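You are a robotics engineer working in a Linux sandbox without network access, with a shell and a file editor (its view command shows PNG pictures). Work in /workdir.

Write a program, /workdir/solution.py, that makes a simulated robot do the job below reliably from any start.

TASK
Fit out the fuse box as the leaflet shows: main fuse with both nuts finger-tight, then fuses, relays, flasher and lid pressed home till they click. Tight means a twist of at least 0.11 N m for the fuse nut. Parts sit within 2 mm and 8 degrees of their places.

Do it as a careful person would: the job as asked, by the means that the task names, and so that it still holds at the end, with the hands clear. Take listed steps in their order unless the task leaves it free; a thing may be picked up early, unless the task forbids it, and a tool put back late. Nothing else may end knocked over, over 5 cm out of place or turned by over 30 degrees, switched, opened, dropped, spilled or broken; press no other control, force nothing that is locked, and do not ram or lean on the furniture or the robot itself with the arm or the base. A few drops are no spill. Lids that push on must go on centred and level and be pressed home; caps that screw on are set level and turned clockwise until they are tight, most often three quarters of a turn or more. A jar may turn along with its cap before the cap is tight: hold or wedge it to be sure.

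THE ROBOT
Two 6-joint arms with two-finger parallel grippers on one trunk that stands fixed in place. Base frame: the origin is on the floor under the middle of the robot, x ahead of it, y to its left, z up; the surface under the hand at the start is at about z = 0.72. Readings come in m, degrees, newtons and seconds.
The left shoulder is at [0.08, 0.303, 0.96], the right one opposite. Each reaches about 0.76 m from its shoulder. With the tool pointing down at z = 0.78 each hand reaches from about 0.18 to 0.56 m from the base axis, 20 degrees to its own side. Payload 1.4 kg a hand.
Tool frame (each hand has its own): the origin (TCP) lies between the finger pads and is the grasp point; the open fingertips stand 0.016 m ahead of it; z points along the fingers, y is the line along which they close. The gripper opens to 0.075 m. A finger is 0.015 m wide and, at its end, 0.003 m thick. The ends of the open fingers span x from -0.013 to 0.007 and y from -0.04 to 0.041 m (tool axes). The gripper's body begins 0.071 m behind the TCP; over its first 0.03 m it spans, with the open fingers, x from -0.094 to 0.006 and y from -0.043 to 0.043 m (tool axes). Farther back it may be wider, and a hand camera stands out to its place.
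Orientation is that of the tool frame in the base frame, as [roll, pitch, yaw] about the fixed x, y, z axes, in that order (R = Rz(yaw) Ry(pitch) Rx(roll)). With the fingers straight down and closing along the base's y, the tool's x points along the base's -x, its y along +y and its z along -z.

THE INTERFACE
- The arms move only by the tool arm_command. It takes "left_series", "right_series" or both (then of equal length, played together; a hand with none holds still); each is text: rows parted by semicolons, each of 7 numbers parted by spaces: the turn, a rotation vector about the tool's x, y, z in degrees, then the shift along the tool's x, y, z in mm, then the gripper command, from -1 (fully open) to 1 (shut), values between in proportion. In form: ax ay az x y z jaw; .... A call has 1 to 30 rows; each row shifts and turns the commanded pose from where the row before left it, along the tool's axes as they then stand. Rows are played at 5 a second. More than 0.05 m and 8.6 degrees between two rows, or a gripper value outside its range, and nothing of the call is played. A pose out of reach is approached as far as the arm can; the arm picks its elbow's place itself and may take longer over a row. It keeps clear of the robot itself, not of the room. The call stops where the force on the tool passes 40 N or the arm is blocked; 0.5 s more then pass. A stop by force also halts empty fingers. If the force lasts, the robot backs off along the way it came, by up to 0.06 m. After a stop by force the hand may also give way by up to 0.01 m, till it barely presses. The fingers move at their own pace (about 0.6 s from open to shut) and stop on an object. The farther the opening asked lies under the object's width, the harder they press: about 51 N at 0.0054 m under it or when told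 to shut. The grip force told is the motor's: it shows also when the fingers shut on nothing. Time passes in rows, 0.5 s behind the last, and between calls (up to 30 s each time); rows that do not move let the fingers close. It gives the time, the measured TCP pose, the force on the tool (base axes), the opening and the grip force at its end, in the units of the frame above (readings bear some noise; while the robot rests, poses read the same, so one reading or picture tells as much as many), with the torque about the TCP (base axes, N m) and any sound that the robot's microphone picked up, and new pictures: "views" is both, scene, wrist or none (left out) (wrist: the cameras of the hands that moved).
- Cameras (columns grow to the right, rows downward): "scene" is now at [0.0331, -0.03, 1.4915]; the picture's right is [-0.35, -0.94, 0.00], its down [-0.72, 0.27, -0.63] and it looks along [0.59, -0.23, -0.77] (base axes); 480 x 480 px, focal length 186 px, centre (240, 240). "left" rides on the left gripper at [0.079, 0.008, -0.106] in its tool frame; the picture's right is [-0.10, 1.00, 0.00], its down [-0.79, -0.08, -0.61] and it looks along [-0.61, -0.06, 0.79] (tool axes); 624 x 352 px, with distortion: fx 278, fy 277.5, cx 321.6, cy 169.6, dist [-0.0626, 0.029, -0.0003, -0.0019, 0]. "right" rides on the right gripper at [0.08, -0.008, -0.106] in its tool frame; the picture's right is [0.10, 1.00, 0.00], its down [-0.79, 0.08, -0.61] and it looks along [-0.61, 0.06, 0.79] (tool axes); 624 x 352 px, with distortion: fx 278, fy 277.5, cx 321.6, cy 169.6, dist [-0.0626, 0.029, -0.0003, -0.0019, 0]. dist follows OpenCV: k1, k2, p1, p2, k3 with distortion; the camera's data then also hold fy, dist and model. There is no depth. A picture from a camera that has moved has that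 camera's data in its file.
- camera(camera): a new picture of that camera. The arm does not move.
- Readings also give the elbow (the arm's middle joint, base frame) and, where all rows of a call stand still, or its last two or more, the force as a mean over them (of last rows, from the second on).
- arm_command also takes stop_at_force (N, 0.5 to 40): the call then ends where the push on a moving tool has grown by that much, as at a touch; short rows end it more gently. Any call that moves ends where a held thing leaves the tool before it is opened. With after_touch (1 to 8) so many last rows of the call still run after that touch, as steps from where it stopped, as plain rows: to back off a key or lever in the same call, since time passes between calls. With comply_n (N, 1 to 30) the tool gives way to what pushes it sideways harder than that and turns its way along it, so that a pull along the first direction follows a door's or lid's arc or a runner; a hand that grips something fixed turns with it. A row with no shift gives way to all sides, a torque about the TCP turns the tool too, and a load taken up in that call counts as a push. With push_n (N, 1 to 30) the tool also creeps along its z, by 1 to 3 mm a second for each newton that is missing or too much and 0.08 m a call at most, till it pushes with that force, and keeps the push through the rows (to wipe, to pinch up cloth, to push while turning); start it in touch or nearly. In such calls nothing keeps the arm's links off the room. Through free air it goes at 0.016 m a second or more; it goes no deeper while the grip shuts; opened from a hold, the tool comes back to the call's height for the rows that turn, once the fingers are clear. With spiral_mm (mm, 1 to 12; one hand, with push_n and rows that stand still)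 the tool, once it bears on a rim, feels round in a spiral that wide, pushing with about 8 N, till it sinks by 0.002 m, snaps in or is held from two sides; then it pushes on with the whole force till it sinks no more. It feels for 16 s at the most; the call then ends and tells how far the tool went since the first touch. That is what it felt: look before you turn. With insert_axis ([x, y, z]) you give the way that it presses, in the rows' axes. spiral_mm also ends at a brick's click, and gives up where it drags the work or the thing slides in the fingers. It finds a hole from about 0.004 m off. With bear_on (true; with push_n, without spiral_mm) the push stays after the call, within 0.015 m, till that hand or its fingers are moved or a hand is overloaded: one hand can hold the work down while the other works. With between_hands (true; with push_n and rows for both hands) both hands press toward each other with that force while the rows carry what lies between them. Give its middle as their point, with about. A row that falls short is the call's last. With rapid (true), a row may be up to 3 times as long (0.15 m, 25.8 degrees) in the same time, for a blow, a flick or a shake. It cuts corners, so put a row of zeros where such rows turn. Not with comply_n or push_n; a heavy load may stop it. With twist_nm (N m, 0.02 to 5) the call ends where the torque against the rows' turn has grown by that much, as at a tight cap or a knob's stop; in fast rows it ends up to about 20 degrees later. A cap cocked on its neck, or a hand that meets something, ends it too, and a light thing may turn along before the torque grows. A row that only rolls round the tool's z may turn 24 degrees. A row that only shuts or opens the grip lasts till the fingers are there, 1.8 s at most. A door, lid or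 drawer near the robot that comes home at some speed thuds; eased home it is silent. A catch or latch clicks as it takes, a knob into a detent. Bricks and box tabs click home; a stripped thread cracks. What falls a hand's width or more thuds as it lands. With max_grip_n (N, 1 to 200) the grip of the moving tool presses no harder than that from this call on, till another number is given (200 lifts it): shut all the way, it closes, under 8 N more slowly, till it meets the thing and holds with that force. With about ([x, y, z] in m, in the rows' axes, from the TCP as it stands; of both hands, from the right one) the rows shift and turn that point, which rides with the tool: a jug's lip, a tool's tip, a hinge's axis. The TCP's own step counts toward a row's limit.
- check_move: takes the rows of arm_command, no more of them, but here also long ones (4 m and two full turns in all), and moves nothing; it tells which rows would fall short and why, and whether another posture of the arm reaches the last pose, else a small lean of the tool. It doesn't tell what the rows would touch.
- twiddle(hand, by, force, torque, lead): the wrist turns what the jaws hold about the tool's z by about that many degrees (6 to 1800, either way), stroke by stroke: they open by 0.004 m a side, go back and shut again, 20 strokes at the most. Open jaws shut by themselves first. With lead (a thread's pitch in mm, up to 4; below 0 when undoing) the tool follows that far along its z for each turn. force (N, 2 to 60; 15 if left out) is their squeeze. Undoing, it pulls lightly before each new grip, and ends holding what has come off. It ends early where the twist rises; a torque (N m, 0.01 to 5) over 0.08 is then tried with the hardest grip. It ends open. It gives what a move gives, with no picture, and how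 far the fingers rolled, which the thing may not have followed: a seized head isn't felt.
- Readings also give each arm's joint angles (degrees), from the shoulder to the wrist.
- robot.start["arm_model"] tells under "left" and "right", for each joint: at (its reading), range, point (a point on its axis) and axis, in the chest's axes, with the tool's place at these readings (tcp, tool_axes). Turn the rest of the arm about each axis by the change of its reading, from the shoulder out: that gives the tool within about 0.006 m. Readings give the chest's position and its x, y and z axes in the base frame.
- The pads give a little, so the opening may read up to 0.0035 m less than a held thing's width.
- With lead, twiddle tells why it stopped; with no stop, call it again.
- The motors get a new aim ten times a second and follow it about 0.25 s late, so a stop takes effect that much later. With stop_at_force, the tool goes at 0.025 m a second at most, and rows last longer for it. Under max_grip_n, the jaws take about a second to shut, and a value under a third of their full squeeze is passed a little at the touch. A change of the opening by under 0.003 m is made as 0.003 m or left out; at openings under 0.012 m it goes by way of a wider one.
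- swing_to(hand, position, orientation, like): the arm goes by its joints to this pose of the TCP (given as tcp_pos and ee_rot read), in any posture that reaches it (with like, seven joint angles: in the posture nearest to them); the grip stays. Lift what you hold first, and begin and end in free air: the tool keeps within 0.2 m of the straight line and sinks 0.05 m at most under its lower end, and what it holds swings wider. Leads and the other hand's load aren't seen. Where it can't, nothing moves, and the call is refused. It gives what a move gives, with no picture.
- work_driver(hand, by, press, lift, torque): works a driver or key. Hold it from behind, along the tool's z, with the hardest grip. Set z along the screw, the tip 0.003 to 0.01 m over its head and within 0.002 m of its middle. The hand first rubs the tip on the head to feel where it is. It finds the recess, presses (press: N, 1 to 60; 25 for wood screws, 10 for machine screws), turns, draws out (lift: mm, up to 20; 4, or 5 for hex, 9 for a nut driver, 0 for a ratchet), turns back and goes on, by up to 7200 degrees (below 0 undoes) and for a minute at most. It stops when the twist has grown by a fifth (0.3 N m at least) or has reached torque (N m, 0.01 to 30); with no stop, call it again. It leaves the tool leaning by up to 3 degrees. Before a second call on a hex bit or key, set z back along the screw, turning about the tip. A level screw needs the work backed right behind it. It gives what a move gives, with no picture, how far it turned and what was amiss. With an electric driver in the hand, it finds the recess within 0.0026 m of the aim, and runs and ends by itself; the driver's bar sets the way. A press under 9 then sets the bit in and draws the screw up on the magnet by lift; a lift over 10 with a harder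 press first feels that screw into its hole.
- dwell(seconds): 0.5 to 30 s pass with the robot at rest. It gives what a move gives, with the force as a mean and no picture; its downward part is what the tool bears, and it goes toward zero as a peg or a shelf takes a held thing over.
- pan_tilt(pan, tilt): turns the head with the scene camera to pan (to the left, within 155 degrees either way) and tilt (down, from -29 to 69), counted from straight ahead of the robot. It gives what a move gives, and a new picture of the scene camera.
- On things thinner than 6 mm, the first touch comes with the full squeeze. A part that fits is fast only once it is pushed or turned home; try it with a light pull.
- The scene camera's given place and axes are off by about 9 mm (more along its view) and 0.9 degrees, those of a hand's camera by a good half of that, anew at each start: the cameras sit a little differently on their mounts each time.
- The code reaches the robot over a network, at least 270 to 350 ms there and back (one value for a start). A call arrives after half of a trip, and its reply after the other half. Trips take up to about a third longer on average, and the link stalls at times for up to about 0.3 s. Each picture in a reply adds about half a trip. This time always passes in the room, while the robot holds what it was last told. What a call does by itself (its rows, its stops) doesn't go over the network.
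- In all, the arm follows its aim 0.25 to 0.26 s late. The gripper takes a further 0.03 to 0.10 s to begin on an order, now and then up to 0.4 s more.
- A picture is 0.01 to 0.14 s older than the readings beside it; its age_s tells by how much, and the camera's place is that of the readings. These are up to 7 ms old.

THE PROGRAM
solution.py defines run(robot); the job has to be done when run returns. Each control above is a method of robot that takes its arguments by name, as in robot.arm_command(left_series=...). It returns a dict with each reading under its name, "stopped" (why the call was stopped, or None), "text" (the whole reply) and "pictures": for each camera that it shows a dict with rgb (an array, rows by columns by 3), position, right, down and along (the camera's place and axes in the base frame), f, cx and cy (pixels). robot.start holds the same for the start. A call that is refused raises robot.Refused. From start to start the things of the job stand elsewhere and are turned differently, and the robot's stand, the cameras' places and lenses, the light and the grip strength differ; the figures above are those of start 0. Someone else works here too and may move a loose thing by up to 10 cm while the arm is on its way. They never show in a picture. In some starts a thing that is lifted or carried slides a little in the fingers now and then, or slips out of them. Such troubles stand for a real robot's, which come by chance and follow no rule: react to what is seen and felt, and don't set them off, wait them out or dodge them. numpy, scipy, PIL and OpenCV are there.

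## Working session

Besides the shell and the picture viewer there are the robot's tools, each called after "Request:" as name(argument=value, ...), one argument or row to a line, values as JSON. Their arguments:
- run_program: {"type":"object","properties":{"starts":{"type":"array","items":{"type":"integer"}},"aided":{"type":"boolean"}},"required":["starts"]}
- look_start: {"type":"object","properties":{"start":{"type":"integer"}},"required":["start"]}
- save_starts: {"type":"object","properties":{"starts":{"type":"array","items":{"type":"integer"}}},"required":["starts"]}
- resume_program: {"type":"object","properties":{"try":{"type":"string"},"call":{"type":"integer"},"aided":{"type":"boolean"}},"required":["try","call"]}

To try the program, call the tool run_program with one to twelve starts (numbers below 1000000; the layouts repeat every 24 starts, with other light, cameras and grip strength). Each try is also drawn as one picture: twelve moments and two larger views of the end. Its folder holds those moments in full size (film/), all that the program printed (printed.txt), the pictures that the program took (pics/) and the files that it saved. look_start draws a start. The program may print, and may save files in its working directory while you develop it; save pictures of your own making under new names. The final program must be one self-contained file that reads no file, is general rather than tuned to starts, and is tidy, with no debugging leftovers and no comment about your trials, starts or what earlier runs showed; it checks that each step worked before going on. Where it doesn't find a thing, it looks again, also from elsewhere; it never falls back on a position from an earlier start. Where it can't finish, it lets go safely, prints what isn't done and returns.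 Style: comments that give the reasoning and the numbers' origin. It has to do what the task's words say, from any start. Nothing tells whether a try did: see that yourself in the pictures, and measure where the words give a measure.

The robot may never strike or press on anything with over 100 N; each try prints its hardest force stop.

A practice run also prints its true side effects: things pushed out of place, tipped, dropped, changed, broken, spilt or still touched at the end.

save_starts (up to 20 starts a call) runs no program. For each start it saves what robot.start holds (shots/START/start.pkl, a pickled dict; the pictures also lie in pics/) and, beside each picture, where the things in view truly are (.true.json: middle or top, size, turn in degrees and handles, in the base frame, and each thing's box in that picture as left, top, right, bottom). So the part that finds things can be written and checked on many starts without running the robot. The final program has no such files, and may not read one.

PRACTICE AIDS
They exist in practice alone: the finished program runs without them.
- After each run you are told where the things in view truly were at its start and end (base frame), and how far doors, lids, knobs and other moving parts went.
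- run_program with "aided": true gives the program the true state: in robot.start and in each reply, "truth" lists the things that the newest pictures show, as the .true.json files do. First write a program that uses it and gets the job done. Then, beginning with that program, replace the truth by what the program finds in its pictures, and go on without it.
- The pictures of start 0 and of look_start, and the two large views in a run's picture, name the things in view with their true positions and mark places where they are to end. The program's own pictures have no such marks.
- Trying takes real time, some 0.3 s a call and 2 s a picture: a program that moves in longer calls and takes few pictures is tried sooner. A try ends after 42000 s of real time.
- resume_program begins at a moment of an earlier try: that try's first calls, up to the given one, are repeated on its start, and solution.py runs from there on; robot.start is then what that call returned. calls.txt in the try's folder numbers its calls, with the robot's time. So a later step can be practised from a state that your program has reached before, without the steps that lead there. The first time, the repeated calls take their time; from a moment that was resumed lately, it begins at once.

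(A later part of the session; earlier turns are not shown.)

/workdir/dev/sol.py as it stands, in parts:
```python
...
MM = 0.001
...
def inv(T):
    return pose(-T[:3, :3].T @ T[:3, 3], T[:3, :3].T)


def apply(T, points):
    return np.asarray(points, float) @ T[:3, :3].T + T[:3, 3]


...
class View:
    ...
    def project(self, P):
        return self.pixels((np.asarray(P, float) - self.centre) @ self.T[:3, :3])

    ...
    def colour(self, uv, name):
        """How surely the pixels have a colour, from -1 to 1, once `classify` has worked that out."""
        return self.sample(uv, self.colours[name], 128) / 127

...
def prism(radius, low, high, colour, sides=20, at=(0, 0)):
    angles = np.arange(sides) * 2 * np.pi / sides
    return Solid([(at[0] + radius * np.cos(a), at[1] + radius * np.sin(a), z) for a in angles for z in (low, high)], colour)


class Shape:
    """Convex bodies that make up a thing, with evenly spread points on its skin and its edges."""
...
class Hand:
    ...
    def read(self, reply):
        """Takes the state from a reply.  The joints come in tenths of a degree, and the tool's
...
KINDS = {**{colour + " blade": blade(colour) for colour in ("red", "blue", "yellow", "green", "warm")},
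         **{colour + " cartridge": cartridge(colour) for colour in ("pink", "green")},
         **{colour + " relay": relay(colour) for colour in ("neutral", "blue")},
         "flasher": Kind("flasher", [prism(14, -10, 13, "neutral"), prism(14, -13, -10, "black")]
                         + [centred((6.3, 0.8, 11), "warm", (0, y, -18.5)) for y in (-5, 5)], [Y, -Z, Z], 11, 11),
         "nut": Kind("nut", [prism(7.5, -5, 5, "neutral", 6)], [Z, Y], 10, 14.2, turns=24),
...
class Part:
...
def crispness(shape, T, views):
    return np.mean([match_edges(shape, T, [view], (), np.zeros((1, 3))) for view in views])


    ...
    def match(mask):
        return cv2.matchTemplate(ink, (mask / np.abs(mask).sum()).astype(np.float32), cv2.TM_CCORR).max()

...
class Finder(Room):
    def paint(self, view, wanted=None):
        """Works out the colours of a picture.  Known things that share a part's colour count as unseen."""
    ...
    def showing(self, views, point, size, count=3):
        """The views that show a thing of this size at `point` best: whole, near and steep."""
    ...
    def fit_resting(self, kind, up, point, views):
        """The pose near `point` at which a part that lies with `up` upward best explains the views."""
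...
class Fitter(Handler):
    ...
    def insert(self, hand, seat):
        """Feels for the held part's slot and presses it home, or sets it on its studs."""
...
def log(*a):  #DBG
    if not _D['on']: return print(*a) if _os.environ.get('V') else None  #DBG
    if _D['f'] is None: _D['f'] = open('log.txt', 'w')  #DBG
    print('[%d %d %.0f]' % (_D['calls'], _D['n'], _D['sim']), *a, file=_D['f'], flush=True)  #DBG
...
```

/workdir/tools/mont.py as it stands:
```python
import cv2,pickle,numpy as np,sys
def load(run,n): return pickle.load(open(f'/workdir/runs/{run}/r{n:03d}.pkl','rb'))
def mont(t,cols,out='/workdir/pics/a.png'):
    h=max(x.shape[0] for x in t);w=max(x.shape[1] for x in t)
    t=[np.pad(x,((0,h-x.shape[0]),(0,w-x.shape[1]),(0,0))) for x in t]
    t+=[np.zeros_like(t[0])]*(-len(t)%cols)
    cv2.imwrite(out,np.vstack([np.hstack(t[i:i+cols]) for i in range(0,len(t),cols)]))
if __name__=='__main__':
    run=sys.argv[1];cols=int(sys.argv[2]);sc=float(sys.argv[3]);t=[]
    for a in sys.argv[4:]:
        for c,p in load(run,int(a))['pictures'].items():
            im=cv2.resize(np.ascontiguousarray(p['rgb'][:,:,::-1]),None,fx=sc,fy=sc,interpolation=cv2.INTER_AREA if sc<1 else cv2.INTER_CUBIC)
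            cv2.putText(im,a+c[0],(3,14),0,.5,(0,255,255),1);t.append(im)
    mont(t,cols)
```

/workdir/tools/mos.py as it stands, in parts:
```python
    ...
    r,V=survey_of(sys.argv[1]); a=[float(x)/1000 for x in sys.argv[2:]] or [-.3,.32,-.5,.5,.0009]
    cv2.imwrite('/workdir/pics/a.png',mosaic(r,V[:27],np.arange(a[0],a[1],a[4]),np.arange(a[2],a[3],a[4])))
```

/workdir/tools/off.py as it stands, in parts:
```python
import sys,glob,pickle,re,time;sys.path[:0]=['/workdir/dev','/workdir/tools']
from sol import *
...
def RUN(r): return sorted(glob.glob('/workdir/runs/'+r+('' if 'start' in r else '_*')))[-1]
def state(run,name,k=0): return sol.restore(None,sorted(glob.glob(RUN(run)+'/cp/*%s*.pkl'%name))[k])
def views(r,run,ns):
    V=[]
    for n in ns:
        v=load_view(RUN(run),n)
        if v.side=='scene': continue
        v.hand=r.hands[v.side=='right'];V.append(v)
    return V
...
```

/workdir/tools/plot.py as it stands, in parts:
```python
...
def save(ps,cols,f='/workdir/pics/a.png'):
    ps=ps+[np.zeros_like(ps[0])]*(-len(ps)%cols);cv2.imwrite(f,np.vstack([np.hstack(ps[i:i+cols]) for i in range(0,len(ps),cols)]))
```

```bash
cd /workdir; cat src/s4v_vision.py; cat dev/full.py; ls runs | tail -20
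```

```text
# ---------------------------------------------------------------- finding things in pictures
# Colours are told as logarithms against the bench's own colour, which cancels the light and the
# camera's cast: red over green, green over blue, brightness.

PALETTE = {"red": [(0.94, -0.02, -0.4), (0.6, -0.07, -0.1)], "pink": [(0.37, -0.32, 0.25)],
           "blue": [(-0.67, -0.62, -0.15), (-0.46, -0.63, -0.25), (-0.33, -0.45, 0.1)], "green": [(-0.77, 0.35, -0.25), (-0.5, 0.18, 0.0)],
           "yellow": [(0.08, 0.99, 0.0), (0.04, 0.62, 0.1), (0.08, 0.4, 0.65)], "warm": [(0.12, 0.2, 0.1), (0.3, 0.25, -0.1), (0.1, 0.35, -0.2)],
           "neutral": [(-0.02, -0.08, -1.3), (-0.07, -0.17, -0.8), (-0.07, -0.17, -0.3), (-0.07, -0.16, 0.2)],
           "bench": [(0.0, 0.0, 0.1), (0.0, 0.0, -0.45)], "flange": [(-0.31, -0.27, -0.6)]}
BRIGHTNESS_WEIGHT = 0.12        # shadows change brightness eight times as much as they change hue
PRINTED = ("relay", "flasher", "cartridge")        # parts whose pose is read from their print
LETTERING = 0.06                # a cartridge's lettering darkens the middle of its head by more than this


def classify(view, bench, flanges):
    """For each colour, a map from 1 (surely not) to 255 (surely so); 128 where nothing is seen.
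    The masks tell where the bench and the box's flanges should be.  The light changes from place to place."""
    logs = np.log(cv2.GaussianBlur(view.rgb, (0, 0), 0.6).astype(np.float32) + 8)
    known = bench if bench.sum() > 500 else view.free > 0
    logs -= np.median(logs[known][::7], 0)
    blue = logs[..., 2] - logs[..., 0]        # the clear lid tints what lies behind it
    blue -= np.percentile(blue[known][::7], 30)
    plain = (bench & (np.ptp(logs, axis=2) < 0.2))[::8, ::8, None].astype(np.float32)
    light = cv2.GaussianBlur(logs[::8, ::8] * plain, (0, 0), 6) / (cv2.GaussianBlur(plain, (0, 0), 6)[..., None] + 0.05)
    logs -= cv2.resize(light, logs.shape[1::-1])
    planes = logs[..., 0] - logs[..., 1], logs[..., 1] - logs[..., 2], logs.mean(2)
    distances = np.sqrt([np.min([(planes[0] - a) ** 2 + (planes[1] - b) ** 2 + (BRIGHTNESS_WEIGHT * (planes[2] - c)) ** 2
                                 for a, b, c in samples], 0) for samples in PALETTE.values()])
    distances[-1] += ~flanges
    best, second = np.partition(distances, 1, axis=0)[:2]
    maps = {"dark": -5 * (planes[2] + 0.3), "shade": planes[2] / 2, "haze": 20 * (blue - 0.07)}
    for name, own in zip(list(PALETTE)[:-2], distances):
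        rival = np.where(own == best, second, best)
        maps[name] = 2.5 * (rival - own) / (rival + own)
    maps["wood"] = np.minimum(maps["warm"], 20 * (planes[0] - 0.08))
    maps["black"] = np.minimum(maps["dark"], maps["neutral"])
    burnt = (view.rgb.astype(np.float32) - 244) / 6        # where a picture is burnt out, pink turns white and yellow pale
    maps["pink"] = np.maximum(maps["pink"], burnt[..., ::2].min(2))
    maps["yellow"] = np.maximum(maps["yellow"], np.minimum(burnt[..., 1], 20 * (planes[1] - 0.04)))
    view.colours = {name: (128.5 + np.clip(values, -1, 1) * view.free * 127).astype(np.uint8) for name, values in maps.items()}


def evidence(views, points, colour):
    """For a grid of points, how surely they have a colour (-1 to 1); near and steep views count most."""
    total, weights = 0.0, 1.0
    for view in views:
        rays = (points - view.centre).astype(np.float32)
        uv = view.pixels(rays @ view.T[:3, :3].astype(np.float32))
        weight = view.sample(uv, view.free) * (rays @ view.T[:3, 2] > 0) * rays[..., 2] ** 2 / (rays ** 2).sum(-1) ** 2.5
        total, weights = total + weight * view.colour(uv, colour), weights + weight
    return (total / weights).astype(np.float32)


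def coverage(shape, T, views):
    """For each of the shape's colours and the poses T: its area in the pictures, and how much of that
    has the colour and has not."""
    sums = np.zeros((3, len(shape.skin), len(T)))
    ends = np.array([shape.solids[0].corners.min(0), shape.solids[0].corners.max(0)], np.float32)
    for view in views:
        M = (inv(view.T) @ T).astype(np.float32)
        towards = -np.einsum("nij,ni->nj", M[:, :3, :3], M[:, :3, 3])
        towards /= np.linalg.norm(towards, axis=1, keepdims=True)
        for k, (colour, (points, normals)) in enumerate(shape.skin.items()):
            area = (towards @ normals.T).clip(0)
            some = area.any(0)
            points, normals, area = points[some], normals[some], area[:, some]
            if k > 0:        # pins may lie behind the body
                reach = (ends[:, None, None] - points) / (towards[:, None] + 1e-9)
                area *= reach.min(0).max(-1).clip(0) > reach.max(0).min(-1)
            if len(points):
                match = area * view.colour(view.pixels(points @ M[:, :3, :3].transpose(0, 2, 1) + M[:, None, :3, 3]), colour)
                if k == 0 and shape.shiny:        # metal is grey where it mirrors the ceiling, but not where it mirrors the bench
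                    up, n = T[:, 2, :3].astype(np.float32), normals / np.linalg.norm(normals, axis=1, keepdims=True)
                    rising = 2 * (towards @ n.T) * (up @ n.T) > (towards * up).sum(1, keepdims=True)
                    area, match = area * rising, np.where(rising, match, -0.5 * match.clip(0))
                sums[:, k] += area.sum(1), match.clip(0).sum(1), -match.clip(None, 0).sum(1)
    return sums


def agreement(shape, T, views):
    _, right, wrong = coverage(shape, T, views)
    return (right - wrong).sum(0)


def overlap(shape, T, views):
    """How well a pose accounts for a patch of colour, from 0 to 1: the colour fills it and ends at it,
    and the pins are where they should be.  What is unseen counts half against it."""
    size = 1 + min(0.5, 10 * MM / np.ptp(np.vstack([points for points, _ in shape.skin.values()]), axis=0).max())
    area, right, wrong = coverage(shape, np.array([T, T @ np.diag([size, size, size, 1])]), views) + 1e-9
    filled = (2 * right / (area + right + wrong))[:, 0]
    own, wider = right.sum(0)
    beyond = np.clip((wider * size ** 2 - own) / (own * (size ** 2 - 1)), 0, 1)
    pins = 0.6 if shape.solids[0].colour == "neutral" else 0.2        # much else is grey
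    return filled[0] * (1 - pins * max(0, 1 - filled[-1] / 0.4)) * (1 - beyond)


def evolve(score, T, spread, rounds=5, count=100, mend=lambda T: T):
    """Random search for the pose that scores best, from the poses T, along the base's axes."""
    random, T = np.random.default_rng(0), mend(T)
    values = score(T)
    for k in range(rounds):
        best = np.argsort(-values)[:6]
        d = random.normal(size=(count, 6)) * spread * 0.62 ** k
        parents = T[best[np.arange(count) % len(best)]]
        children = mend(poses(parents[:, :3, 3] + d[:, :3], Rotation.from_rotvec(d[:, 3:]).as_matrix() @ parents[:, :3, :3]))
        T, values = np.concatenate([T[best], children]), np.r_[values[best], score(children)]
    return T[values.argmax()]


def visible_edges(shape, T, view, covers):
    """The shape's edge points that the view shows, their directions, and weights: an outline is
    seen more surely than a crease."""
    points, directions, one, two = shape.edges
    eye = apply(inv(T), view.centre)
    front = [((eye - points) * n).sum(1) > 0 for n in (one, two)]
    weights = np.where(front[0] != front[1], 1.0, 0.4 * (front[0] & ((one * two).sum(1) < 0.7)))
    keep = np.flatnonzero(weights)
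    for solid, S in [(solid, T) for solid in shape.solids] + list(covers):
        keep = keep[~solid.hides(apply(inv(S) @ T, points[keep]), apply(inv(S), view.centre))]
    if len(keep):
        keep = keep[view.sample(view.project(apply(T, points[keep]))[None], view.free)[0] > 0]
    return points[keep], directions[keep], weights[keep]


def edge_profiles(view, T, points, directions, offsets):
    """The pictures' contrast across the edges, at the given offsets in pixels."""
    uv = view.project(apply(T, points))
    along = view.project(apply(T, points + 0.1 * MM * directions)) - uv
    along /= np.linalg.norm(along, axis=1, keepdims=True) + 1e-12
    across = along[:, ::-1] * (1, -1)
    line = uv[:, None] + across[:, None] * offsets[:, None]
    step = sum(np.sqrt(view.sample(line + (k * along + 0.6 * side * across)[:, None]) + 4) * side for k in (-1, 0, 1) for side in (-1, 1))
    return uv, across, np.linalg.norm(step, axis=2) / 3


def fit_edges(shape, T, views, spread, axes=np.eye(3), covers=(), reach=3.0):
    """Draws a pose onto the edges in the pictures.  `spread` tells how far it may be off, along and
    about `axes`.  Returns the pose and the mean contrast along the edges."""
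    F = pose(T[:3, 3], axes)
    offsets = np.arange(-2.5 * reach, 2.5 * reach + 0.1, 0.5)

    def place(x):
        return F @ pose(x[:3] * spread[:3], rot(x[3:] * spread[3:])) @ inv(F) @ T

    x, contrast = np.zeros(6), 0.0
    for widths in (reach * np.array([1, 1, 0.7, 0.7]), np.array([1.4, 1.4, 1.0, 1.0, 1.0])):
        here, rows = place(x), []
        for view in views:
            points, directions, weights = visible_edges(shape, here, view, covers)
            if len(points):
                uv, across, profiles = edge_profiles(view, here, points, directions, offsets)
                J = [((view.project(apply(place(x + 0.01 * e), points)) - uv) * across).sum(1) * 100 for e in np.eye(6)]
                rows.append(np.c_[np.transpose(J), weights, profiles])
        if not rows:
            return T, 0.0
        J, weights, profiles = np.hsplit(np.vstack(rows), [6, 7])
        start, weights = x.copy(), weights[:, 0]
        for width in np.repeat(widths, 2):
            gap = offsets - (J @ (x - start))[:, None]
            pull = profiles ** 3 * np.exp(-0.5 * (gap / width) ** 2)
            strength = np.cbrt(pull.max(1))
            w = weights * np.minimum(strength / (np.median(strength) + 1e-9), 1) ** 2 / width ** 2
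            error = (pull * gap).sum(1) / (pull.sum(1) + 1e-12)
            x += np.linalg.solve(J.T * w @ J + np.eye(6), J.T @ (w * error) - x)
        contrast = np.average(np.minimum(strength, 1.5), weights=weights)
    return place(x), contrast


def match_edges(shape, T, views, covers, shifts):
    """For each of the shifts of the pose T, the mean contrast along the shape's edges.  The views share
    one camera pose, and only what is an edge in all of them counts."""
    points, directions, weights = visible_edges(shape, T, views[0], covers)
    if not len(points):
        return np.zeros(len(shifts))
    offsets = np.arange(-16, 16.1, 0.25)
    uv, across, profiles = zip(*[edge_profiles(view, T, points, directions, offsets) for view in views])
    moved = ((views[0].project(apply(T, points) + shifts[:, None]) - uv[0]) * across[0]).sum(-1)
    contrast = np.log(1 + np.min(profiles, 0) / 0.3)        # so that print counts little more than a faint crease
    shares = weights[:, None] * across[0] ** 4        # the upright edges together count as much as the level ones
    return contrast[np.arange(len(points)), np.searchsorted(offsets[:-1] + 0.125, moved)] @ (shares / (shares.sum(0) + 1)).sum(1)


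def crispness(shape, T, views):
    return np.mean([match_edges(shape, T, [view], (), np.zeros((1, 3))) for view in views])


def slide(T, start, view, spread, axes=np.eye(3)):
    """One picture hardly tells distance: moves T along its line of sight to where it best agrees with
    the pose `start`, which may be off by `spread` along `axes`."""
    ray = T[:3, 3] - view.centre
    along, off = ray @ axes / spread, (T - start)[:3, 3] @ axes / spread
    return pose(-ray * (off @ along) / (along @ along)) @ T


def head_print(kind, T, views, covers):
    """The logarithm of the brightness on and around a part's head, in cells of 0.5 mm; None if no view
    shows that face well."""
    steps = np.arange(-40, 41) * 0.5 * MM
    face = apply(T, grid(steps, steps, kind.half[2]))
    spots = apply(T, grid(*np.outer(kind.half[:2], (-0.6, 0, 0.6)), kind.half[2])).reshape(-1, 3)
    best, sharpest = None, 2.0        # some 2 mm a pixel
    for view in views:
        ray = view.centre - face[40, 40]
        slant = unit(ray) @ T[:3, 2]
        if (slant > max(0.3, sharpest * np.linalg.norm(ray)) and ray @ view.T[:3, 2] < 0
                and view.sample(view.project(spots)[None], view.free).min() > 0.9
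                and not any(body.hides(apply(inv(S), spots), apply(inv(S), view.centre)).any() for body, S in covers)):
            best, sharpest = view, slant / np.linalg.norm(ray)
    return None if best is None else np.log(cv2.GaussianBlur(best.sample(best.project(face)).max(-1), (0, 0), 1.0) + 8)


def lettering(face):
    """How much darker a band across the middle of a face is than the bands 3.5 mm to either side."""
    if face is None:
        return LETTERING
    bands = [cv2.blur(image, (15, 3))[:, 38:43] for image in (face, face.T.copy())]
    return max((np.minimum(band[29:38], band[43:52]) - band[36:45]).max() for band in bands)


def read_print(kind, T, views, covers=()):
    """Turns a pose to suit the print: a relay's white bar marks its front, the line on the flasher
    runs across its pins, and only its lettering tells a cartridge's head from its foot."""
    head = head_print(kind, T, views, covers) if kind.name in PRINTED else None
    if kind.name == "cartridge":
        flipped = T @ turn(x=np.pi)
        log('print', kind.colour, '%.3f %.3f' % (lettering(head), lettering(head_print(kind, flipped, views, covers))))  #DBG
        return flipped if lettering(head_print(kind, flipped, views, covers)) > lettering(head) else T
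    if head is None:
        return T
    x, y, _ = np.moveaxis(grid(*[np.arange(-35, 36) * 0.5] * 2), -1, 0)
    ink = cv2.morphologyEx(head, cv2.MORPH_TOPHAT if kind.name == "relay" else cv2.MORPH_BLACKHAT, np.ones((15, 15)))

    def match(mask):
        return cv2.matchTemplate(ink, (mask / np.abs(mask).sum()).astype(np.float32), cv2.TM_CCORR).max()

    if kind.name == "relay":
        bar = (np.abs(y) < 8) * (1.0 * (np.abs(x + 11) < 1.7) - (np.abs(x + 5.5) < 1.7))
        log('print', kind.colour, np.array([match(np.rot90(bar, k)) for k in range(4)]))  #DBG
        return T @ turn(z=np.pi / 2 * np.argmax([match(np.rot90(bar, k)) for k in range(4)]))
    angles = np.arange(-90, 90, 1.5) * DEG
    lines = [np.exp(-(x * np.cos(a) + y * np.sin(a)) ** 2 / 1.5) * (x * x + y * y < 81) for a in angles]
    log('print flasher', angles[np.argmax([match(line) for line in lines])] / DEG, max([match(line) for line in lines]))  #DBG
    return T @ turn(z=angles[np.argmax([match(line) for line in lines])])

_run = run
def run(robot):
    _D['limit'] = 210 * 60
    try: _run(robot)
    except _Stop: print('time')
045_start36
045_start43
046_start18
047_start23
047_start24
047_start25
047_start27
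047_start34
047_start36
047_start42
047_start43
048_start45
048_start47
048_start50
048_start52
048_start54
048_start56
048_start65
048_start66
049_start47
```

```bash
cd /workdir; grep -h "faces nut" runs/048_start54/log.txt | head -50; echo; grep -h "cand neutral nut" runs/048_start54/log.txt | head -60
```

```text
[334 109 766] faces nut [0.85 2.52 0.67 2.47]
[334 109 766] faces nut [0.94 3.06 0.7  2.98]
[334 109 766] faces nut [0.67 2.23 0.61 1.73]
[334 109 766] faces nut [0.2  0.91 0.07 0.92]
[334 109 766] faces nut [ 0.    2.16 -0.1   1.25]
[334 109 766] faces nut [ 0.    0.91 -0.1   1.01]
[334 109 766] faces nut [ 0.09  0.82 -0.05  0.74]
[334 109 766] faces nut [0.22 1.84 0.13 1.92]
[406 132 945] faces nut [0.87 2.81 0.64 2.41]
[406 132 945] faces nut [0.9  2.87 0.73 3.2 ]
[406 132 945] faces nut [0.32 1.62 0.31 1.49]
[406 132 945] faces nut [ 0.09  0.93 -0.1   0.82]
[406 132 945] faces nut [0.24 1.89 0.15 1.79]
[406 132 945] faces nut [0.18 1.45 0.1  1.58]
[406 132 945] faces nut [ 0.01  1.94 -0.04  1.42]
[795 229 1888] faces nut [0.61 2.03 0.62 2.17]
[795 229 1888] faces nut [ 0.    0.53 -0.05  0.57]
[795 229 1888] faces nut [0.13 1.06 0.1  0.84]
[795 229 1888] faces nut [0.03 2.55 0.1  3.22]
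[795 229 1888] faces nut [0.29 1.31 0.09 1.36]
[799 230 1902] faces nut [0.71 1.9  0.64 2.34]
[799 230 1902] faces nut [ 0.    0.53 -0.05  0.57]
[799 230 1902] faces nut [0.33 1.92 0.23 2.08]
[799 230 1902] faces nut [0.19 2.34 0.19 2.79]
[799 230 1902] faces nut [0.29 1.31 0.09 1.36]
[837 235 1992] faces nut [0.86 2.88 0.77 3.09]
[837 235 1992] faces nut [0.2  2.22 0.04 2.24]
[837 235 1992] faces nut [ 0.11  1.83 -0.1   1.03]
[837 235 1992] faces nut [0.17 2.35 0.13 2.29]
[837 235 1992] faces nut [0.21 0.57 0.05 0.58]
[840 236 1997] faces nut [0.77 2.95 0.66 2.76]
[840 236 1997] faces nut [0.2  2.22 0.04 2.24]
[840 236 1997] faces nut [ 0.11  1.83 -0.1   1.03]
[840 236 1997] faces nut [0.19 2.27 0.13 2.16]
[840 236 1997] faces nut [0.21 0.57 0.05 0.58]
[840 236 1997] faces nut [ 0.   0.  -0.1  0. ]

[177 58 394] cand neutral nut 0.89 [ 99.81   2.75 -23.58] True
[177 58 394] cand neutral nut 0.75 [-139.82  110.1   -23.66] True
[177 58 394] cand neutral nut 0.28 [270.96 178.87 -23.55] False
[248 81 565] cand neutral nut 0.81 [-139.8   110.16  -23.55] True
[248 81 565] cand neutral nut 0.29 [269.62 178.24 -23.55] True
[248 81 565] cand neutral nut 0.18 [ 168.78 -276.26  -23.54] False
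[248 81 565] cand neutral nut 0.17 [-179.18 -207.83  -23.57] False
[248 81 565] cand neutral nut 0.29 [269.62 178.24 -23.55] True
[248 81 565] cand neutral nut 0.18 [ 168.78 -276.26  -23.54] False
[248 81 565] cand neutral nut 0.17 [-179.18 -207.83  -23.57] False
[252 82 593] cand neutral nut 0.18 [ 168.78 -276.26  -23.54] False
[252 82 593] cand neutral nut 0.17 [-179.18 -207.83  -23.57] False
[334 109 766] cand neutral nut 0.94 [-139.1   109.95  -23.55] True
[334 109 766] cand neutral nut 0.85 [116.19 -44.68 -23.55] True
[334 109 766] cand neutral nut 0.19 [-178.39 -210.48  -23.55] False
[406 132 945] cand neutral nut 0.87 [117.72 -44.94 -23.61] True
[406 132 945] cand neutral nut 0.73 [-139.54  110.31  -22.09] True
[406 132 945] cand neutral nut 0.24 [-177.55 -208.76  -23.55] False
[406 132 945] cand neutral nut 0.20 [-304.47  257.57  -23.5 ] False
[795 229 1888] cand neutral nut 0.62 [-173.69 -163.03  -22.06] True
[795 229 1888] cand neutral nut 0.19 [ 134.08 -364.84  -23.55] False
[799 230 1902] cand neutral nut 0.63 [-173.46 -163.07  -22.06] True
[799 230 1902] cand neutral nut 0.31 [-179.   -208.82  -23.55] False
[799 230 1902] cand neutral nut 0.19 [ 134.08 -364.84  -23.55] False
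[799 230 1902] cand neutral nut 0.15 [-181.68  -64.3   -22.06] False
[837 235 1992] cand neutral nut 0.77 [-215.46 -261.07  -22.06] True
[840 236 1997] cand neutral nut 0.77 [-215.85 -260.63  -23.56] True
```

```bash
cd /workdir; cat src/s2_arm.py
```

```text
# ---------------------------------------------------------------- the arms

JOINTS = [0, 1, 3, 4, 5, 6]        # the third of the seven readings is a dummy
FULL_OPENING = 0.075
TIP = 16 * MM                      # the fingertips, ahead of the TCP
# Joint stiffness (N m / rad), from force readings against the joints' lag when pressing on the bench.
STIFFNESS = np.array([80.0, 80.0, 80.0, 10.0, 10.0, 10.0])
# Lag at which a joint breaks loose from its friction: first guesses, refined as the arm moves.
FRICTION = np.array([0.6, 1.7, 1.1, 1.3, 1.1, 0.9]) * DEG
STRETCHED = 22 * DEG               # the controller straightens the elbow to about 18 degrees
BENT = 36 * DEG                    # a straighter elbow leaves little room for corrections


def finger_solids(opening):
    """The two fingers as four convex bodies in the tool frame.

    A finger, measured with the other hand's camera, is a wedge: 13 x 3 mm at the tip, its edge
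    away from the camera sloping back at 47 degrees, 9 mm thick 30 mm up and 28 mm at its root.
    """
    tip = [(6, 0, 16), (-7, 0, 16), (6, 3, 16), (-7, 3, 16)]
    waist = [(4.5, 0, -14), (-40, 0, -14), (4.5, 9.5, -14), (-40, 7, -14)]
    root = [(2, 0, -66), (-94, 0, -55), (2.5, 28, -54), (-94, 22, -55)]
    return [(np.array(a + b) * MM + [0, opening / 2, 0]) * [1, side, 1]
            for side in (1, -1) for a, b in ((tip, waist), (waist, root))]


GRIPPER_BODY = cuboid((-0.094, -0.047, -0.10), (0.006, 0.047, -0.062))


@functools.lru_cache(maxsize=64)
def gripper_points(opening):
    """Points of the gripper and the wrist, and the distance that each must keep from things."""
    fingers = finger_solids(opening)
    groups = [(fill(fingers[k], 3 * MM), 0.0) for k in (0, 2)] + [(fill(fingers[k], 10 * MM), 4.0) for k in (1, 3)]
    groups += [(fill(GRIPPER_BODY, 14 * MM), 6.0),
               (np.linspace((-0.01, 0, -0.115), (0.07, 0, -0.115), 7), 14.0),    # the camera's stalk
               ([(0.086, 0, -0.114)], 24.0),                                     # the camera
               ([(-0.044, 0, z) for z in (-0.125, -0.15, -0.17, -0.2, -0.24, -0.28)], 48.0)]
    return (np.vstack([points for points, _ in groups]).astype(np.float32),
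            np.concatenate([np.full(len(points), radius * MM, np.float32) for points, radius in groups]))


class Hand:
    """One arm with its gripper and camera.

    Joint values `q` are always motor readings.  `tool(q)` is where the tool truly is: it adds the
    joint errors found by `calibrate`.  The command is tracked as joint values too, since friction
    and stiffness belong to the joints.
    """

    def __init__(self, robot, side):
        self.robot, self.side = robot, side
        start, model = robot.start, robot.start["arm_model"][side]
        chest = np.array(start["chest position"], float)
        self.q_start = np.array(model["at"])[JOINTS] * DEG
        self.limits = np.array(model["range"])[JOINTS] * DEG
        self.points = np.array(model["point"])[JOINTS] + chest
        self.axes = np.array([unit(model["axis"][j]) for j in JOINTS])
        self.twists = np.zeros((6, 4, 4))
        self.twists[:, :3, :3], self.twists[:, :3, 3] = np.cross(np.eye(3), self.axes[:, None]), np.cross(self.points, self.axes)
        axes = Rotation.from_matrix(np.array(model["tool_axes"]).T).as_matrix()
        self.tool_start = pose(model["tcp"] + chest, axes)
        self.shoulder, hinge, elbow, pitch, yaw, _ = self.points
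        wrist = yaw + self.axes[4] * ((pitch - yaw) @ self.axes[4])     # where the last two axes meet
        self.wrist = apply(inv(self.tool_start), wrist)
        self.hinge = np.linalg.norm((hinge - self.shoulder)[:2]) + 1j * (hinge - self.shoulder)[2]
        self.links = np.linalg.norm([elbow - hinge, pitch - elbow, wrist - pitch], axis=1)
        self.signs = np.sign(self.angles(self.forward(self.q_start + 0.01)) - self.angles(self.tool_start))
        self.zeros = self.q_start - self.signs * self.angles(self.tool_start)
        self.edge = {1: FRICTION.copy(), -1: FRICTION.copy()}
        self.jaw = -1.0
        self.load, self.grip = None, None       # the part that is held, and its pose in the tool frame
        self.heard = ""
        self.box = None                         # the box as this hand's camera last had it
        self.adrift, self.stop = False, None    # after a stop the command is unknown
        self.read(start)
        self.command = self.q.copy()
        self.eye_drawn = inv(self.forward(self.q)) @ View(start["pictures"][side]).T
        self.set_errors(np.zeros(18))
        self.sightings = []

    # -- kinematics

    def chain(self, q):
        """Tool poses by the arm's model, and their Jacobians (joints by rows; shift, then turn)."""
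        angles = (q - self.q_start)[..., None, None]
        M = np.eye(4) + np.sin(angles) * self.twists + (1 - np.cos(angles)) * (self.twists @ self.twists)
        for j in range(1, 6):
            M[..., j, :, :] = M[..., j - 1, :, :] @ M[..., j, :, :]
        T = M[..., 5, :, :] @ self.tool_start
        axes, points = ((M[..., :3, :3] @ vectors[..., None])[..., 0] for vectors in (self.axes, self.points))
        return T, np.concatenate([np.cross(axes, T[..., None, :3, 3] - points - M[..., :3, 3]), axes], -1)

    def forward(self, q):
        return self.chain(q)[0]

    def droop(self, q):
        """How far the joints give under the arm's weight: 0.44 degrees at the shoulder and 0.68 at the
        wrist for a level link; the wrist's yaw has 0.17 of play to each side."""
        _, lift, bend, wrist, yaw, _ = np.moveaxis((q - self.zeros) * self.signs, -1, 0)
        level = np.cos(lift - bend + wrist)
        shoulder = np.cos(lift) + 0.6 * np.cos(lift - bend) + 0.25 * level
        none = np.zeros_like(level)
        return np.stack([none, -0.44 * shoulder, none, -0.68 * level * np.cos(yaw), -0.17 * np.tanh(10 * np.sin(yaw)), none], -1) * DEG * self.signs

    def slip(self, q):
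        """True joint angles less the readings.  Besides a fixed offset and the droop there is a share
        that acts like a shift and a tilt of the arm's foot, up to 8.6 degrees in any joint.  Form and
        figures were fitted to pictures of the box from some hundred postures."""
        T, J = self.chain(q)
        wanted = J[..., :3] @ (self.foot + np.cross(self.tilt, T[..., :3, 3] - self.shoulder))[..., None] + J[..., 3:] @ self.tilt[:, None]
        share = np.linalg.solve(J @ np.swapaxes(J, -1, -2) + 0.008 ** 2 * np.eye(6), wanted)[..., 0]
        return self.offsets + self.droop(q) + share / np.maximum(1, np.abs(share).max(-1, keepdims=True) / (8.6 * DEG))

    def tool(self, q=None):
        q = self.q if q is None else np.asarray(q)
        return self.forward(q + self.slip(q))

    def set_errors(self, errors):
        """Errors of the six joints, of the camera's place (6) and of the arm's foot (3 shifts, 3 turns).

        The same fit gives their means, and shows that the large errors of the wrist come with others
        that keep the tool near its place: 4.2 mm of the foot for a degree of pitch, and 0.3 degrees of
        the first joint for one of yaw.
        """
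        self.errors = errors
        self.offsets = errors[:6] + [0.3 * errors[4] - errors[17], 0.09 * DEG, 0.2 * DEG, 0, 0, 0]
        self.eye = nudge(self.eye_drawn, errors[6:12])
        self.foot = errors[12:15] + (np.array([4.2, 0, -0.6]) * errors[3] / DEG + [1.3, 0, -1.4]) * MM
        self.tilt = errors[15:] - (0, 0.89 * DEG, 0)

    def angles(self, T):
        """The arm's six angles for tool poses T, each up to a sign and a constant; NaN if too far.

        Shoulder, elbow and wrist pitch work in one upright plane, in which a point is written as a
        complex number: reach + i height.
        """
        wrist = T[..., :3, :3] @ self.wrist + T[..., :3, 3] - self.shoulder
        swing = np.arctan2(wrist[..., 1], wrist[..., 0])
        flat = (T[..., 0, :3] + 1j * T[..., 1, :3]) * np.exp(-1j * swing)[..., None]
        x, y, z = np.moveaxis(flat.real + 1j * T[..., 2, :3], -1, 0)
        z = z / np.abs(z)
        upper, fore, short = self.links
        span = np.hypot(wrist[..., 0], wrist[..., 1]) + 1j * wrist[..., 2] - short * z - self.hinge
        cosine = (np.abs(span) ** 2 - upper ** 2 - fore ** 2) / (2 * upper * fore)
        bend = np.arccos(np.where(np.abs(cosine) < 1, cosine, np.nan))
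        lift = np.angle(span) + np.arctan2(fore * np.sin(bend), upper + fore * np.cos(bend))
        return np.stack([swing, lift, bend, wrap(np.angle(z) - lift + bend), np.arcsin(flat.imag[..., 2].clip(-1, 1)),
                         np.arctan2((y / z).imag, -(x / z).imag)], -1)

    def postures(self, T, elbow=BENT, margin=4 * DEG):
        """Readings at which the tool is truly at the poses T; NaN where the arm cannot take them."""
        true = self.angles(T) * self.signs + self.zeros
        q = true - self.offsets
        near = ((q > self.limits[:, 0] - 5 * DEG) & (q < self.limits[:, 1] + 5 * DEG)).all(-1)
        for _ in range(5 * near.any()):
            q[near] = true[near] - self.slip(q[near])
        fine = near & ((q > self.limits[:, 0] + margin) & (q < self.limits[:, 1] - margin)).all(-1) & (q[..., 2] > elbow)
        return np.where(fine[..., None], q, np.nan)

    def solve(self, T, elbow=STRETCHED, margin=2 * DEG):
        q = self.postures(T, elbow, margin)
        if np.isnan(q[0]):
            raise Trouble("out of the %s arm's reach" % self.side)
        return q

    # -- readings

    def read(self, reply):
        """Takes the state from a reply.  The joints come in tenths of a degree, and the tool's
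        position in tenths of a millimetre; together they give the joints more finely."""
        name = self.side + "_"
        q = np.array(reply[name + "joint angles"], float)[JOINTS] * DEG
        R = Rotation.from_euler("xyz", reply[name + "ee_rot"], degrees=True).as_matrix()
        self.reading = pose(reply[name + "tcp_pos"], R)
        T, J = self.chain(q)
        weights = np.array([6e3] * 3 + [2e3] * 9)
        error = np.r_[self.reading[:3, 3] - T[:3, 3], rotvec(R @ T[:3, :3].T), np.zeros(6)]
        self.q = q + np.linalg.lstsq(np.vstack([J.T, np.eye(6)]) * weights[:, None], error * weights, rcond=None)[0]
        self.opening = reply[name + "opening"]
        self.grip_force = reply[name + "gripper_force"]
        self.force = np.array(reply.get(name + "mean force", reply[name + "contact_force"]), float)
        self.moment = np.array(reply[name + "moment"], float)
        self.reply = reply

    def holding(self):
        return self.load is not None and self.opening > self.load.kind.thinnest

    def clicked(self):
        return "snap" in self.heard or "click" in self.heard

    def check_load(self):
        if not self.holding():
            raise Trouble("the %s slipped from the fingers" % self.load.name)

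    def view(self, picture=None):
        """A picture of this hand's camera (a new one if none is given) with its true pose."""
        view = View(picture or self.robot.camera(camera=self.side)["pictures"][self.side])
        view.q, view.opening, view.tool, view.hand = self.q.copy(), self.opening, self.tool(), self
        view.T = view.tool @ self.eye
        margin = 2 if len(self.sightings) > 8 else 16        # pixels; the camera's mount is some 5 mm off at first
        view.free = view.outside([apply(view.tool, body) for body in finger_solids(self.opening) + [fill(GRIPPER_BODY, 0.02)]], margin)
        keep_view(view)  #DBG
        return view

    # -- moving

    def rows(self, commands):
        """Rows for arm_command that pass through the given joint commands."""
        rows, last = [], self.command
        for q in commands:
            step = between(self.forward(last), self.forward(q))
            parts = int(max(np.linalg.norm(step[:3]) / 0.045, np.linalg.norm(step[3:]) / (7.8 * DEG))) + 1
            for k in range(parts):
                d = between(*(self.forward(last + (q - last) * (k + i) / parts) for i in (0, 1)))
                rows.append(" ".join("%.4f" % v for v in (*d[3:] / DEG, *d[:3] / MM, self.jaw)))
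            last = q
        return rows

    def send(self, rows, **options):
        reply = self.robot.arm_command(**{self.side + "_series": ";".join(rows)}, **options)
        self.take(reply)
        return reply

    def take(self, reply):
        self.read(reply)
        self.heard += " ".join(line for line in reply["text"].splitlines() if line.startswith("heard"))
        trace(self, reply)  #DBG

    def play(self, commands, **options):
        """Commands the joints as given.  Returns whether all of it was played."""
        if self.adrift:
            self.rebase()
        rows = self.rows(commands)
        for first in range(0, len(rows), 30):
            reply = self.send(rows[first:first + 30], **options)
            if reply["stopped"] or "out of reach" in reply["text"]:
                self.command, self.adrift, self.stop = self.q.copy(), True, reply["stopped"] or "out of reach"
                self.rebase()
                return False
        self.command = np.array(commands[-1])
        return True

    def rebase(self):
        """Sets the command to where the arm is.  Rows are relative, so that their small errors add up."""
        q, angles = self.q.copy(), Rotation.from_matrix(self.reading[:3, :3]).as_euler("xyz", degrees=True)
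        with contextlib.suppress(self.robot.Refused):        # too near the robot's body
            self.take(self.robot.swing_to(hand=self.side, position=self.reading[:3, 3].tolist(),
                                          orientation=angles.tolist(), like=self.reply[self.side + "_joint angles"]))
            self.command, self.adrift = q, False

    def lead(self, direction):
        return np.where(direction > 0, self.edge[1], -self.edge[-1]) * np.abs(direction)

    def learn(self, missed, way, gain):
        """A joint that fell short has more friction than was thought, one that overshot has less.  The straighter the
        elbow, the more the controller's own aim for it scatters, and the less there is to learn."""
        gain = gain * min(1.0, self.q[2] / (60 * DEG)) ** np.array([0, 2, 3, 0, 0, 0])
        for j in np.flatnonzero(way):
            edge = self.edge[int(way[j])]
            edge[j] = np.clip(edge[j] + gain[j] * np.clip(missed[j] * way[j], -0.6 * DEG, 0.6 * DEG), 0.1 * DEG, FRICTION[j] + 1.5 * DEG)

    def must_play(self, commands, **options):
        if not self.play(commands, **options):
            raise Trouble("the %s arm was stopped: %s" % (self.side, self.stop))

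    def follow(self, path, learn=True, push=0.0, **options):
        """Moves the joints along `path`.  A joint only turns while its command leads it by its
        friction lag, so that lead is added on the way and taken off at the end."""
        at, way, commands = self.q.copy(), np.zeros(6), []
        for q in path:
            moving = np.abs(q - at) > 0.04 * DEG
            way = np.where(moving, np.sign(q - at), way)
            if not commands:
                commands.append(at + 0.8 * self.lead(way))
            at = np.where(moving, q, at)
            commands.append(at + self.lead(way) - push * self.lever((0, 0, TIP))[:, 2] / STIFFNESS)
        self.must_play(commands + commands[-1:] * 2 + [at], **options)
        if learn:
            self.learn(at - self.q, way, np.full(6, 0.6))

    def kick(self, step, **options):
        """A small step of the joints.  A lead that lasts for only one row moves a joint by 0.3 of what
        it has beyond the friction, which gives finer steps than stick and slip otherwise allow."""
        start, way = self.q.copy(), np.sign(step)
        short = np.abs(step) < 0.35 * DEG
        held = start + np.where(short, 0, step + self.lead(way))
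        peak = held + np.where(short, step / 0.3 + self.lead(way) + 0.2 * DEG * way, 0)
        self.must_play([held] * (0 if short.all() else 2) + [peak, start + step], **options)
        self.learn(start + step - self.q, way, np.where(short, 1.0, 0.5))

    def line(self, T, step=15 * MM, start=None):
        """Joint path that takes the tool straight to T."""
        A = self.tool(start)
        d = between(A, T)
        count = int(max(np.linalg.norm(d[:3]) / step, np.linalg.norm(d[3:]) / (5 * DEG))) + 1
        return [self.solve(nudge(A, d * k / count), STRETCHED - 4 * DEG, DEG) for k in range(1, count + 1)]

    def arc(self, goal, start=None):
        """Joint path that turns all joints evenly, in steps of about a row."""
        q = self.q if start is None else start
        count = int(np.abs((goal - q) / [4, 4, 4, 5, 6, 7]).max() / DEG) + 1
        return [q + (goal - q) * k / count for k in range(1, count + 1)]

    def go(self, T, step=15 * MM, **options):
        self.follow(self.line(T, step), **options)

    def lever(self, point):
        """How `point` of the tool moves with each joint (by rows)."""
        T, J = self.chain(self.q + self.slip(self.q))
        return J[:, :3] + np.cross(J[:, 3:], T[:3, :3] @ point)

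    def settle(self, T, point=(0, 0, TIP), within=0.5 * MM, angle=0.7 * DEG, weight=1.0, tries=30):
        """Brings `point` of the tool onto its place in the pose T; returns by how much it is still too high.

        T may be a function that tells the pose from a new picture.  Each step of a joint lands a little
        off, so as few joints move as will do: the wrist is left alone once it is within `angle`, and the
        large joints make up for it.  Where a `dip` follows, the error along its way has less `weight`.
        """
        options = {"views": "wrist"} if callable(T) else {}
        if callable(T):
            self.play([self.command], **options)
        for attempt in range(tries + 1):
            goal = T(self.view(self.reply["pictures"][self.side])) if callable(T) else T
            J, miss = self.lever(point), apply(goal, point) - apply(self.tool(), point)
            scale = np.eye(3) - (1 - weight) * np.outer(unit(J[1]), unit(J[1]))
            error, step = miss @ scale, self.solve(goal) - self.q
            step *= np.abs(step) > angle * np.array([np.inf, np.inf, np.inf, 1, 0.7, 0.7]) * (1 + 0.15 * attempt)
            if (np.linalg.norm(error) < within and not step.any()) or attempt == tries:
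                log('settled', attempt, error / MM, 'elbow %.0f' % (self.q[2] / DEG))  #DBG
                return -miss[2]
            J, within = J @ scale, within * 1.08
            error -= step @ J
            for joints in [], [0], [1], [0, 1], [0, 2], [1, 2], [0, 1, 2]:
                turns = np.linalg.solve(J[joints] @ J[joints].T + 1e-4 * np.eye(len(joints)), J[joints] @ error)
                if np.linalg.norm(error - turns @ J[joints]) < 0.7 * within:
                    break
            step[joints] = turns
            self.kick(step, **options)

    def dip(self, distance, force):
        """Lowers the tool by `distance` and on until it bears with about `force`.  The shoulder alone does
        it: a way that is known exactly, since the other joints stay stuck."""
        down = -self.lever((0, 0, TIP))[1, 2] * np.eye(6)[1]
        start = self.q + 0.9 * self.lead(np.sign(down))
        extra = distance * down / (down @ down) + force * down / STIFFNESS + 0.1 * self.lead(np.sign(down))
        self.play([start + extra * k / 4 for k in range(5)] + [start + extra] * 2 + [self.q.copy()])

    def press(self, T, point, force, onward=False):
        """Moves `point` of the tool straight to its place in T and pushes on with `force`; `onward` from the last push.

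        Each joint is commanded beyond its place by just the torque that this force asks of it.  A
        plain command beyond the contact would push askew and let the soft wrist fold.
        """
        goal = self.solve(T, STRETCHED - 4 * DEG, DEG)
        torque = self.lever(point) @ force
        way = np.where(np.abs(goal - self.q) > 0.12 * DEG, np.sign(goal - self.q), 0)
        start = self.command if onward else self.q + 0.9 * self.lead(way)
        peak = goal + 0.9 * self.lead(way) + torque / STIFFNESS
        self.play([*np.linspace(start, peak, 6)] + [peak] * 3)
        return self.force

    def ease(self):
        self.play([(self.command + self.q) / 2, self.q.copy()])

    def set_opening(self, opening):
        """Opens or closes the fingers to a width, with the arm at rest."""
        self.jaw = float(np.clip(1 - 2 * opening / FULL_OPENING, -1, 1))
        self.play([self.command] * 3)
```

```bash
cd /workdir; cat > /tmp/nut1.py <<'E'
import sys;sys.path.insert(0,'/workdir/tools')
from off import *
kind=KINDS['nut']
holed=Shape([kind.body,prism(3.8,-5.15,5.15,None,12)],False)
def test(r,V,point,tag):
    seen=r.showing(V,point,kind.half.max())
    if not seen: return
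    fits=[r.fit_resting(kind,up,point,seen) for up in kind.ups]
    s=[f[0] for f in fits]; c=[crispness(kind.shape,f[1],seen) for f in fits]; h=[crispness(holed,f[1],seen) for f in fits]
    # darkness of the hole against ring on the visible face
    def hole(T):
        out=[]
        for v in seen:
            e=apply(inv(T),v.centre); sg=np.sign(e[2])
            a=np.arange(12)*np.pi/6
            ring=lambda R: apply(T,np.c_[R*np.cos(a),R*np.sin(a),np.full(12,5*sg)]*MM)[None]
            inner=np.mean([v.colour(v.project(ring(R)),'shade').mean() for R in (1,2.2)]); outer=v.colour(v.project(ring(5.3)),'shade').mean()
            out.append(outer-inner)
        return np.mean(out)
    print(tag,'score %.2f %.2f  crisp %.2f %.2f  holed %.2f %.2f | ratio old %.2f new %.2f | hole %.2f %.2f'%(*s,*c,*h,(s[1]-.1)*c[1]**2/(s[0]*c[0]**2),(s[1]-.1)*h[1]**2/(s[0]*h[0]**2),hole(fits[0][1]),hole(fits[1][1])))
    return seen,fits
ims=[]
def crop(v,p):
    u=v.project(p[None])[0].astype(int); im=np.pad(v.rgb,((30,30),(30,30),(0,0)))[u[1]+6:u[1]+54,u[0]+6:u[0]+54]
    return cv2.resize(im,(144,144),interpolation=cv2.INTER_CUBIC)
import glob
for run in ['048_start54','047_start27','047_start43']:
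    L=open(RUN(run)+'/log.txt').read().splitlines()
    try: r=state(run,'found')
    except Exception: r=state(run,'',0)
    for p in r.parts: p.T=None
    last=None
    for l in L:
        m=re.match(r'\[(\d+) (\d+) \d+\] cand neutral nut (\S+) \[(.*)\] True',l)
        if m and float(m[3])>0.45:
            n=int(m[2]); p=apply(r.box,np.array(m[4].split(),float)*MM)
            try: V=views(r,run,range(max(1,n-3),n+1))
            except Exception as e: continue
            for v in V: r.paint(v)
            o=test(r,V,p,'%d %s %d'%(len(ims),run,n))
            if o:
                im=crop(o[0][0],p).copy(); cv2.putText(im,str(len(ims)),(2,12),0,0.45,(255,0,0)); ims.append(im)
while len(ims)%9: ims.append(ims[0]*0)
from PIL import Image
Image.fromarray(np.vstack([np.hstack(ims[i:i+9]) for i in range(0,len(ims),9)])).save('/workdir/pics/a.png')
E
time python3 /tmp/nut1.py
```

```text
0 048_start54 58 score 0.65 0.54  crisp 3.02 2.44  holed 3.20 2.58 | ratio old 0.45 new 0.44 | hole 0.30 -0.11
1 048_start54 109 score 0.88 0.82  crisp 3.12 3.11  holed 3.54 3.01 | ratio old 0.81 new 0.59 | hole 0.61 0.14
2 048_start54 132 score 0.91 0.71  crisp 2.81 2.34  holed 3.04 2.25 | ratio old 0.47 new 0.37 | hole 0.62 -0.03
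3 048_start54 229 score 0.69 0.74  crisp 2.05 2.13  holed 2.15 2.17 | ratio old 0.99 new 0.94 | hole -0.15 0.06
4 048_start54 230 score 0.73 0.74  crisp 1.88 2.37  holed 1.96 2.54 | ratio old 1.38 new 1.47 | hole -0.14 0.02
5 048_start54 235 score 0.87 0.79  crisp 2.94 2.86  holed 3.26 2.95 | ratio old 0.74 new 0.65 | hole 0.65 -0.10
6 048_start54 236 score 0.79 0.79  crisp 3.48 2.85  holed 3.85 2.87 | ratio old 0.59 new 0.49 | hole 0.69 -0.09
7 047_start27 35 score 0.77 0.85  crisp 2.31 2.70  holed 2.43 2.64 | ratio old 1.35 new 1.16 | hole 0.34 -0.07
8 047_start27 36 score 0.80 0.73  crisp 2.83 2.60  holed 2.99 2.66 | ratio old 0.66 new 0.62 | hole 0.47 -0.06
9 047_start27 70 score 0.29 0.41  crisp 1.27 1.46  holed 1.25 1.51 | ratio old 1.40 new 1.53 | hole -0.08 0.06
10 047_start27 71 score 0.79 0.82  crisp 2.06 2.59  holed 2.02 2.70 | ratio old 1.44 new 1.62 | hole -0.14 -0.02
11 047_start27 76 score 0.65 0.85  crisp 2.77 3.61  holed 2.76 3.65 | ratio old 1.95 new 2.00 | hole 0.22 -0.08
12 047_start27 77 score 0.78 0.71  crisp 2.56 3.22  holed 3.01 3.30 | ratio old 1.24 new 0.95 | hole 0.77 0.19
13 047_start27 82 score 0.76 0.87  crisp 2.22 2.44  holed 2.25 2.59 | ratio old 1.22 new 1.33 | hole -0.09 0.02
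14 047_start27 83 score 0.74 0.85  crisp 1.93 2.22  holed 1.95 2.39 | ratio old 1.35 new 1.52 | hole -0.09 0.01
15 047_start27 88 score 0.31 0.43  crisp 2.39 2.32  holed 2.43 2.35 | ratio old 1.01 new 1.00 | hole -0.14 -0.03
16 047_start27 89 score 0.67 0.71  crisp 2.54 2.85  holed 2.43 2.90 | ratio old 1.14 new 1.29 | hole -0.09 0.10
17 047_start27 94 score 0.65 0.73  crisp 2.12 2.43  holed 2.07 2.42 | ratio old 1.27 new 1.32 | hole -0.09 0.03
18 047_start27 95 score 0.69 0.78  crisp 1.84 2.06  holed 1.81 2.11 | ratio old 1.25 new 1.35 | hole -0.09 0.04
19 047_start27 100 score 0.61 0.63  crisp 2.26 2.26  holed 2.20 2.31 | ratio old 0.87 new 0.96 | hole -0.09 0.09
20 047_start27 101 score 0.80 0.83  crisp 2.42 2.70  holed 2.30 2.72 | ratio old 1.14 new 1.29 | hole -0.07 0.06
21 047_start27 105 score 0.75 0.81  crisp 2.39 2.79  holed 2.33 2.82 | ratio old 1.30 new 1.38 | hole -0.09 0.08
22 047_start27 106 score 0.71 0.82  crisp 2.18 3.13  holed 2.14 3.13 | ratio old 2.09 new 2.16 | hole -0.08 0.01
23 047_start27 111 score 0.51 0.62  crisp 2.17 3.16  holed 2.14 3.19 | ratio old 2.17 new 2.28 | hole -0.02 0.06
24 047_start27 112 score 0.80 0.84  crisp 2.46 2.81  holed 2.32 2.87 | ratio old 1.20 new 1.41 | hole -0.06 0.07
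25 047_start43 29 score 0.89 0.80  crisp 3.09 2.71  holed 3.50 2.88 | ratio old 0.61 new 0.54 | hole 0.69 -0.13
26 047_start43 30 score 0.84 0.77  crisp 2.79 2.63  holed 3.07 2.76 | ratio old 0.71 new 0.64 | hole 0.66 -0.12
27 047_start43 62 score 0.87 0.75  crisp 2.55 2.93  holed 2.75 2.95 | ratio old 1.00 new 0.87 | hole 0.50 0.11
28 047_start43 84 score 0.72 0.91  crisp 2.12 3.32  holed 2.09 3.48 | ratio old 2.75 new 3.11 | hole -0.10 -0.02
29 047_start43 91 score 0.65 0.81  crisp 2.15 2.68  holed 2.23 2.74 | ratio old 1.70 new 1.66 | hole -0.04 -0.08
30 047_start43 92 score 0.79 0.78  crisp 2.14 2.21  holed 2.26 2.34 | ratio old 0.91 new 0.92 | hole -0.13 0.04
31 047_start43 97 score 0.68 0.77  crisp 2.33 2.50  holed 2.38 2.40 | ratio old 1.13 new 1.00 | hole 0.14 0.02
32 047_start43 98 score 0.88 0.84  crisp 2.48 2.54  holed 2.77 2.55 | ratio old 0.88 new 0.72 | hole 0.64 -0.07
33 047_start43 146 score 0.93 0.88  crisp 3.31 2.98  holed 3.59 2.90 | ratio old 0.68 new 0.55 | hole 0.59 0.09
real	0m9.664s
user	0m9.525s
sys	0m0.084s
```

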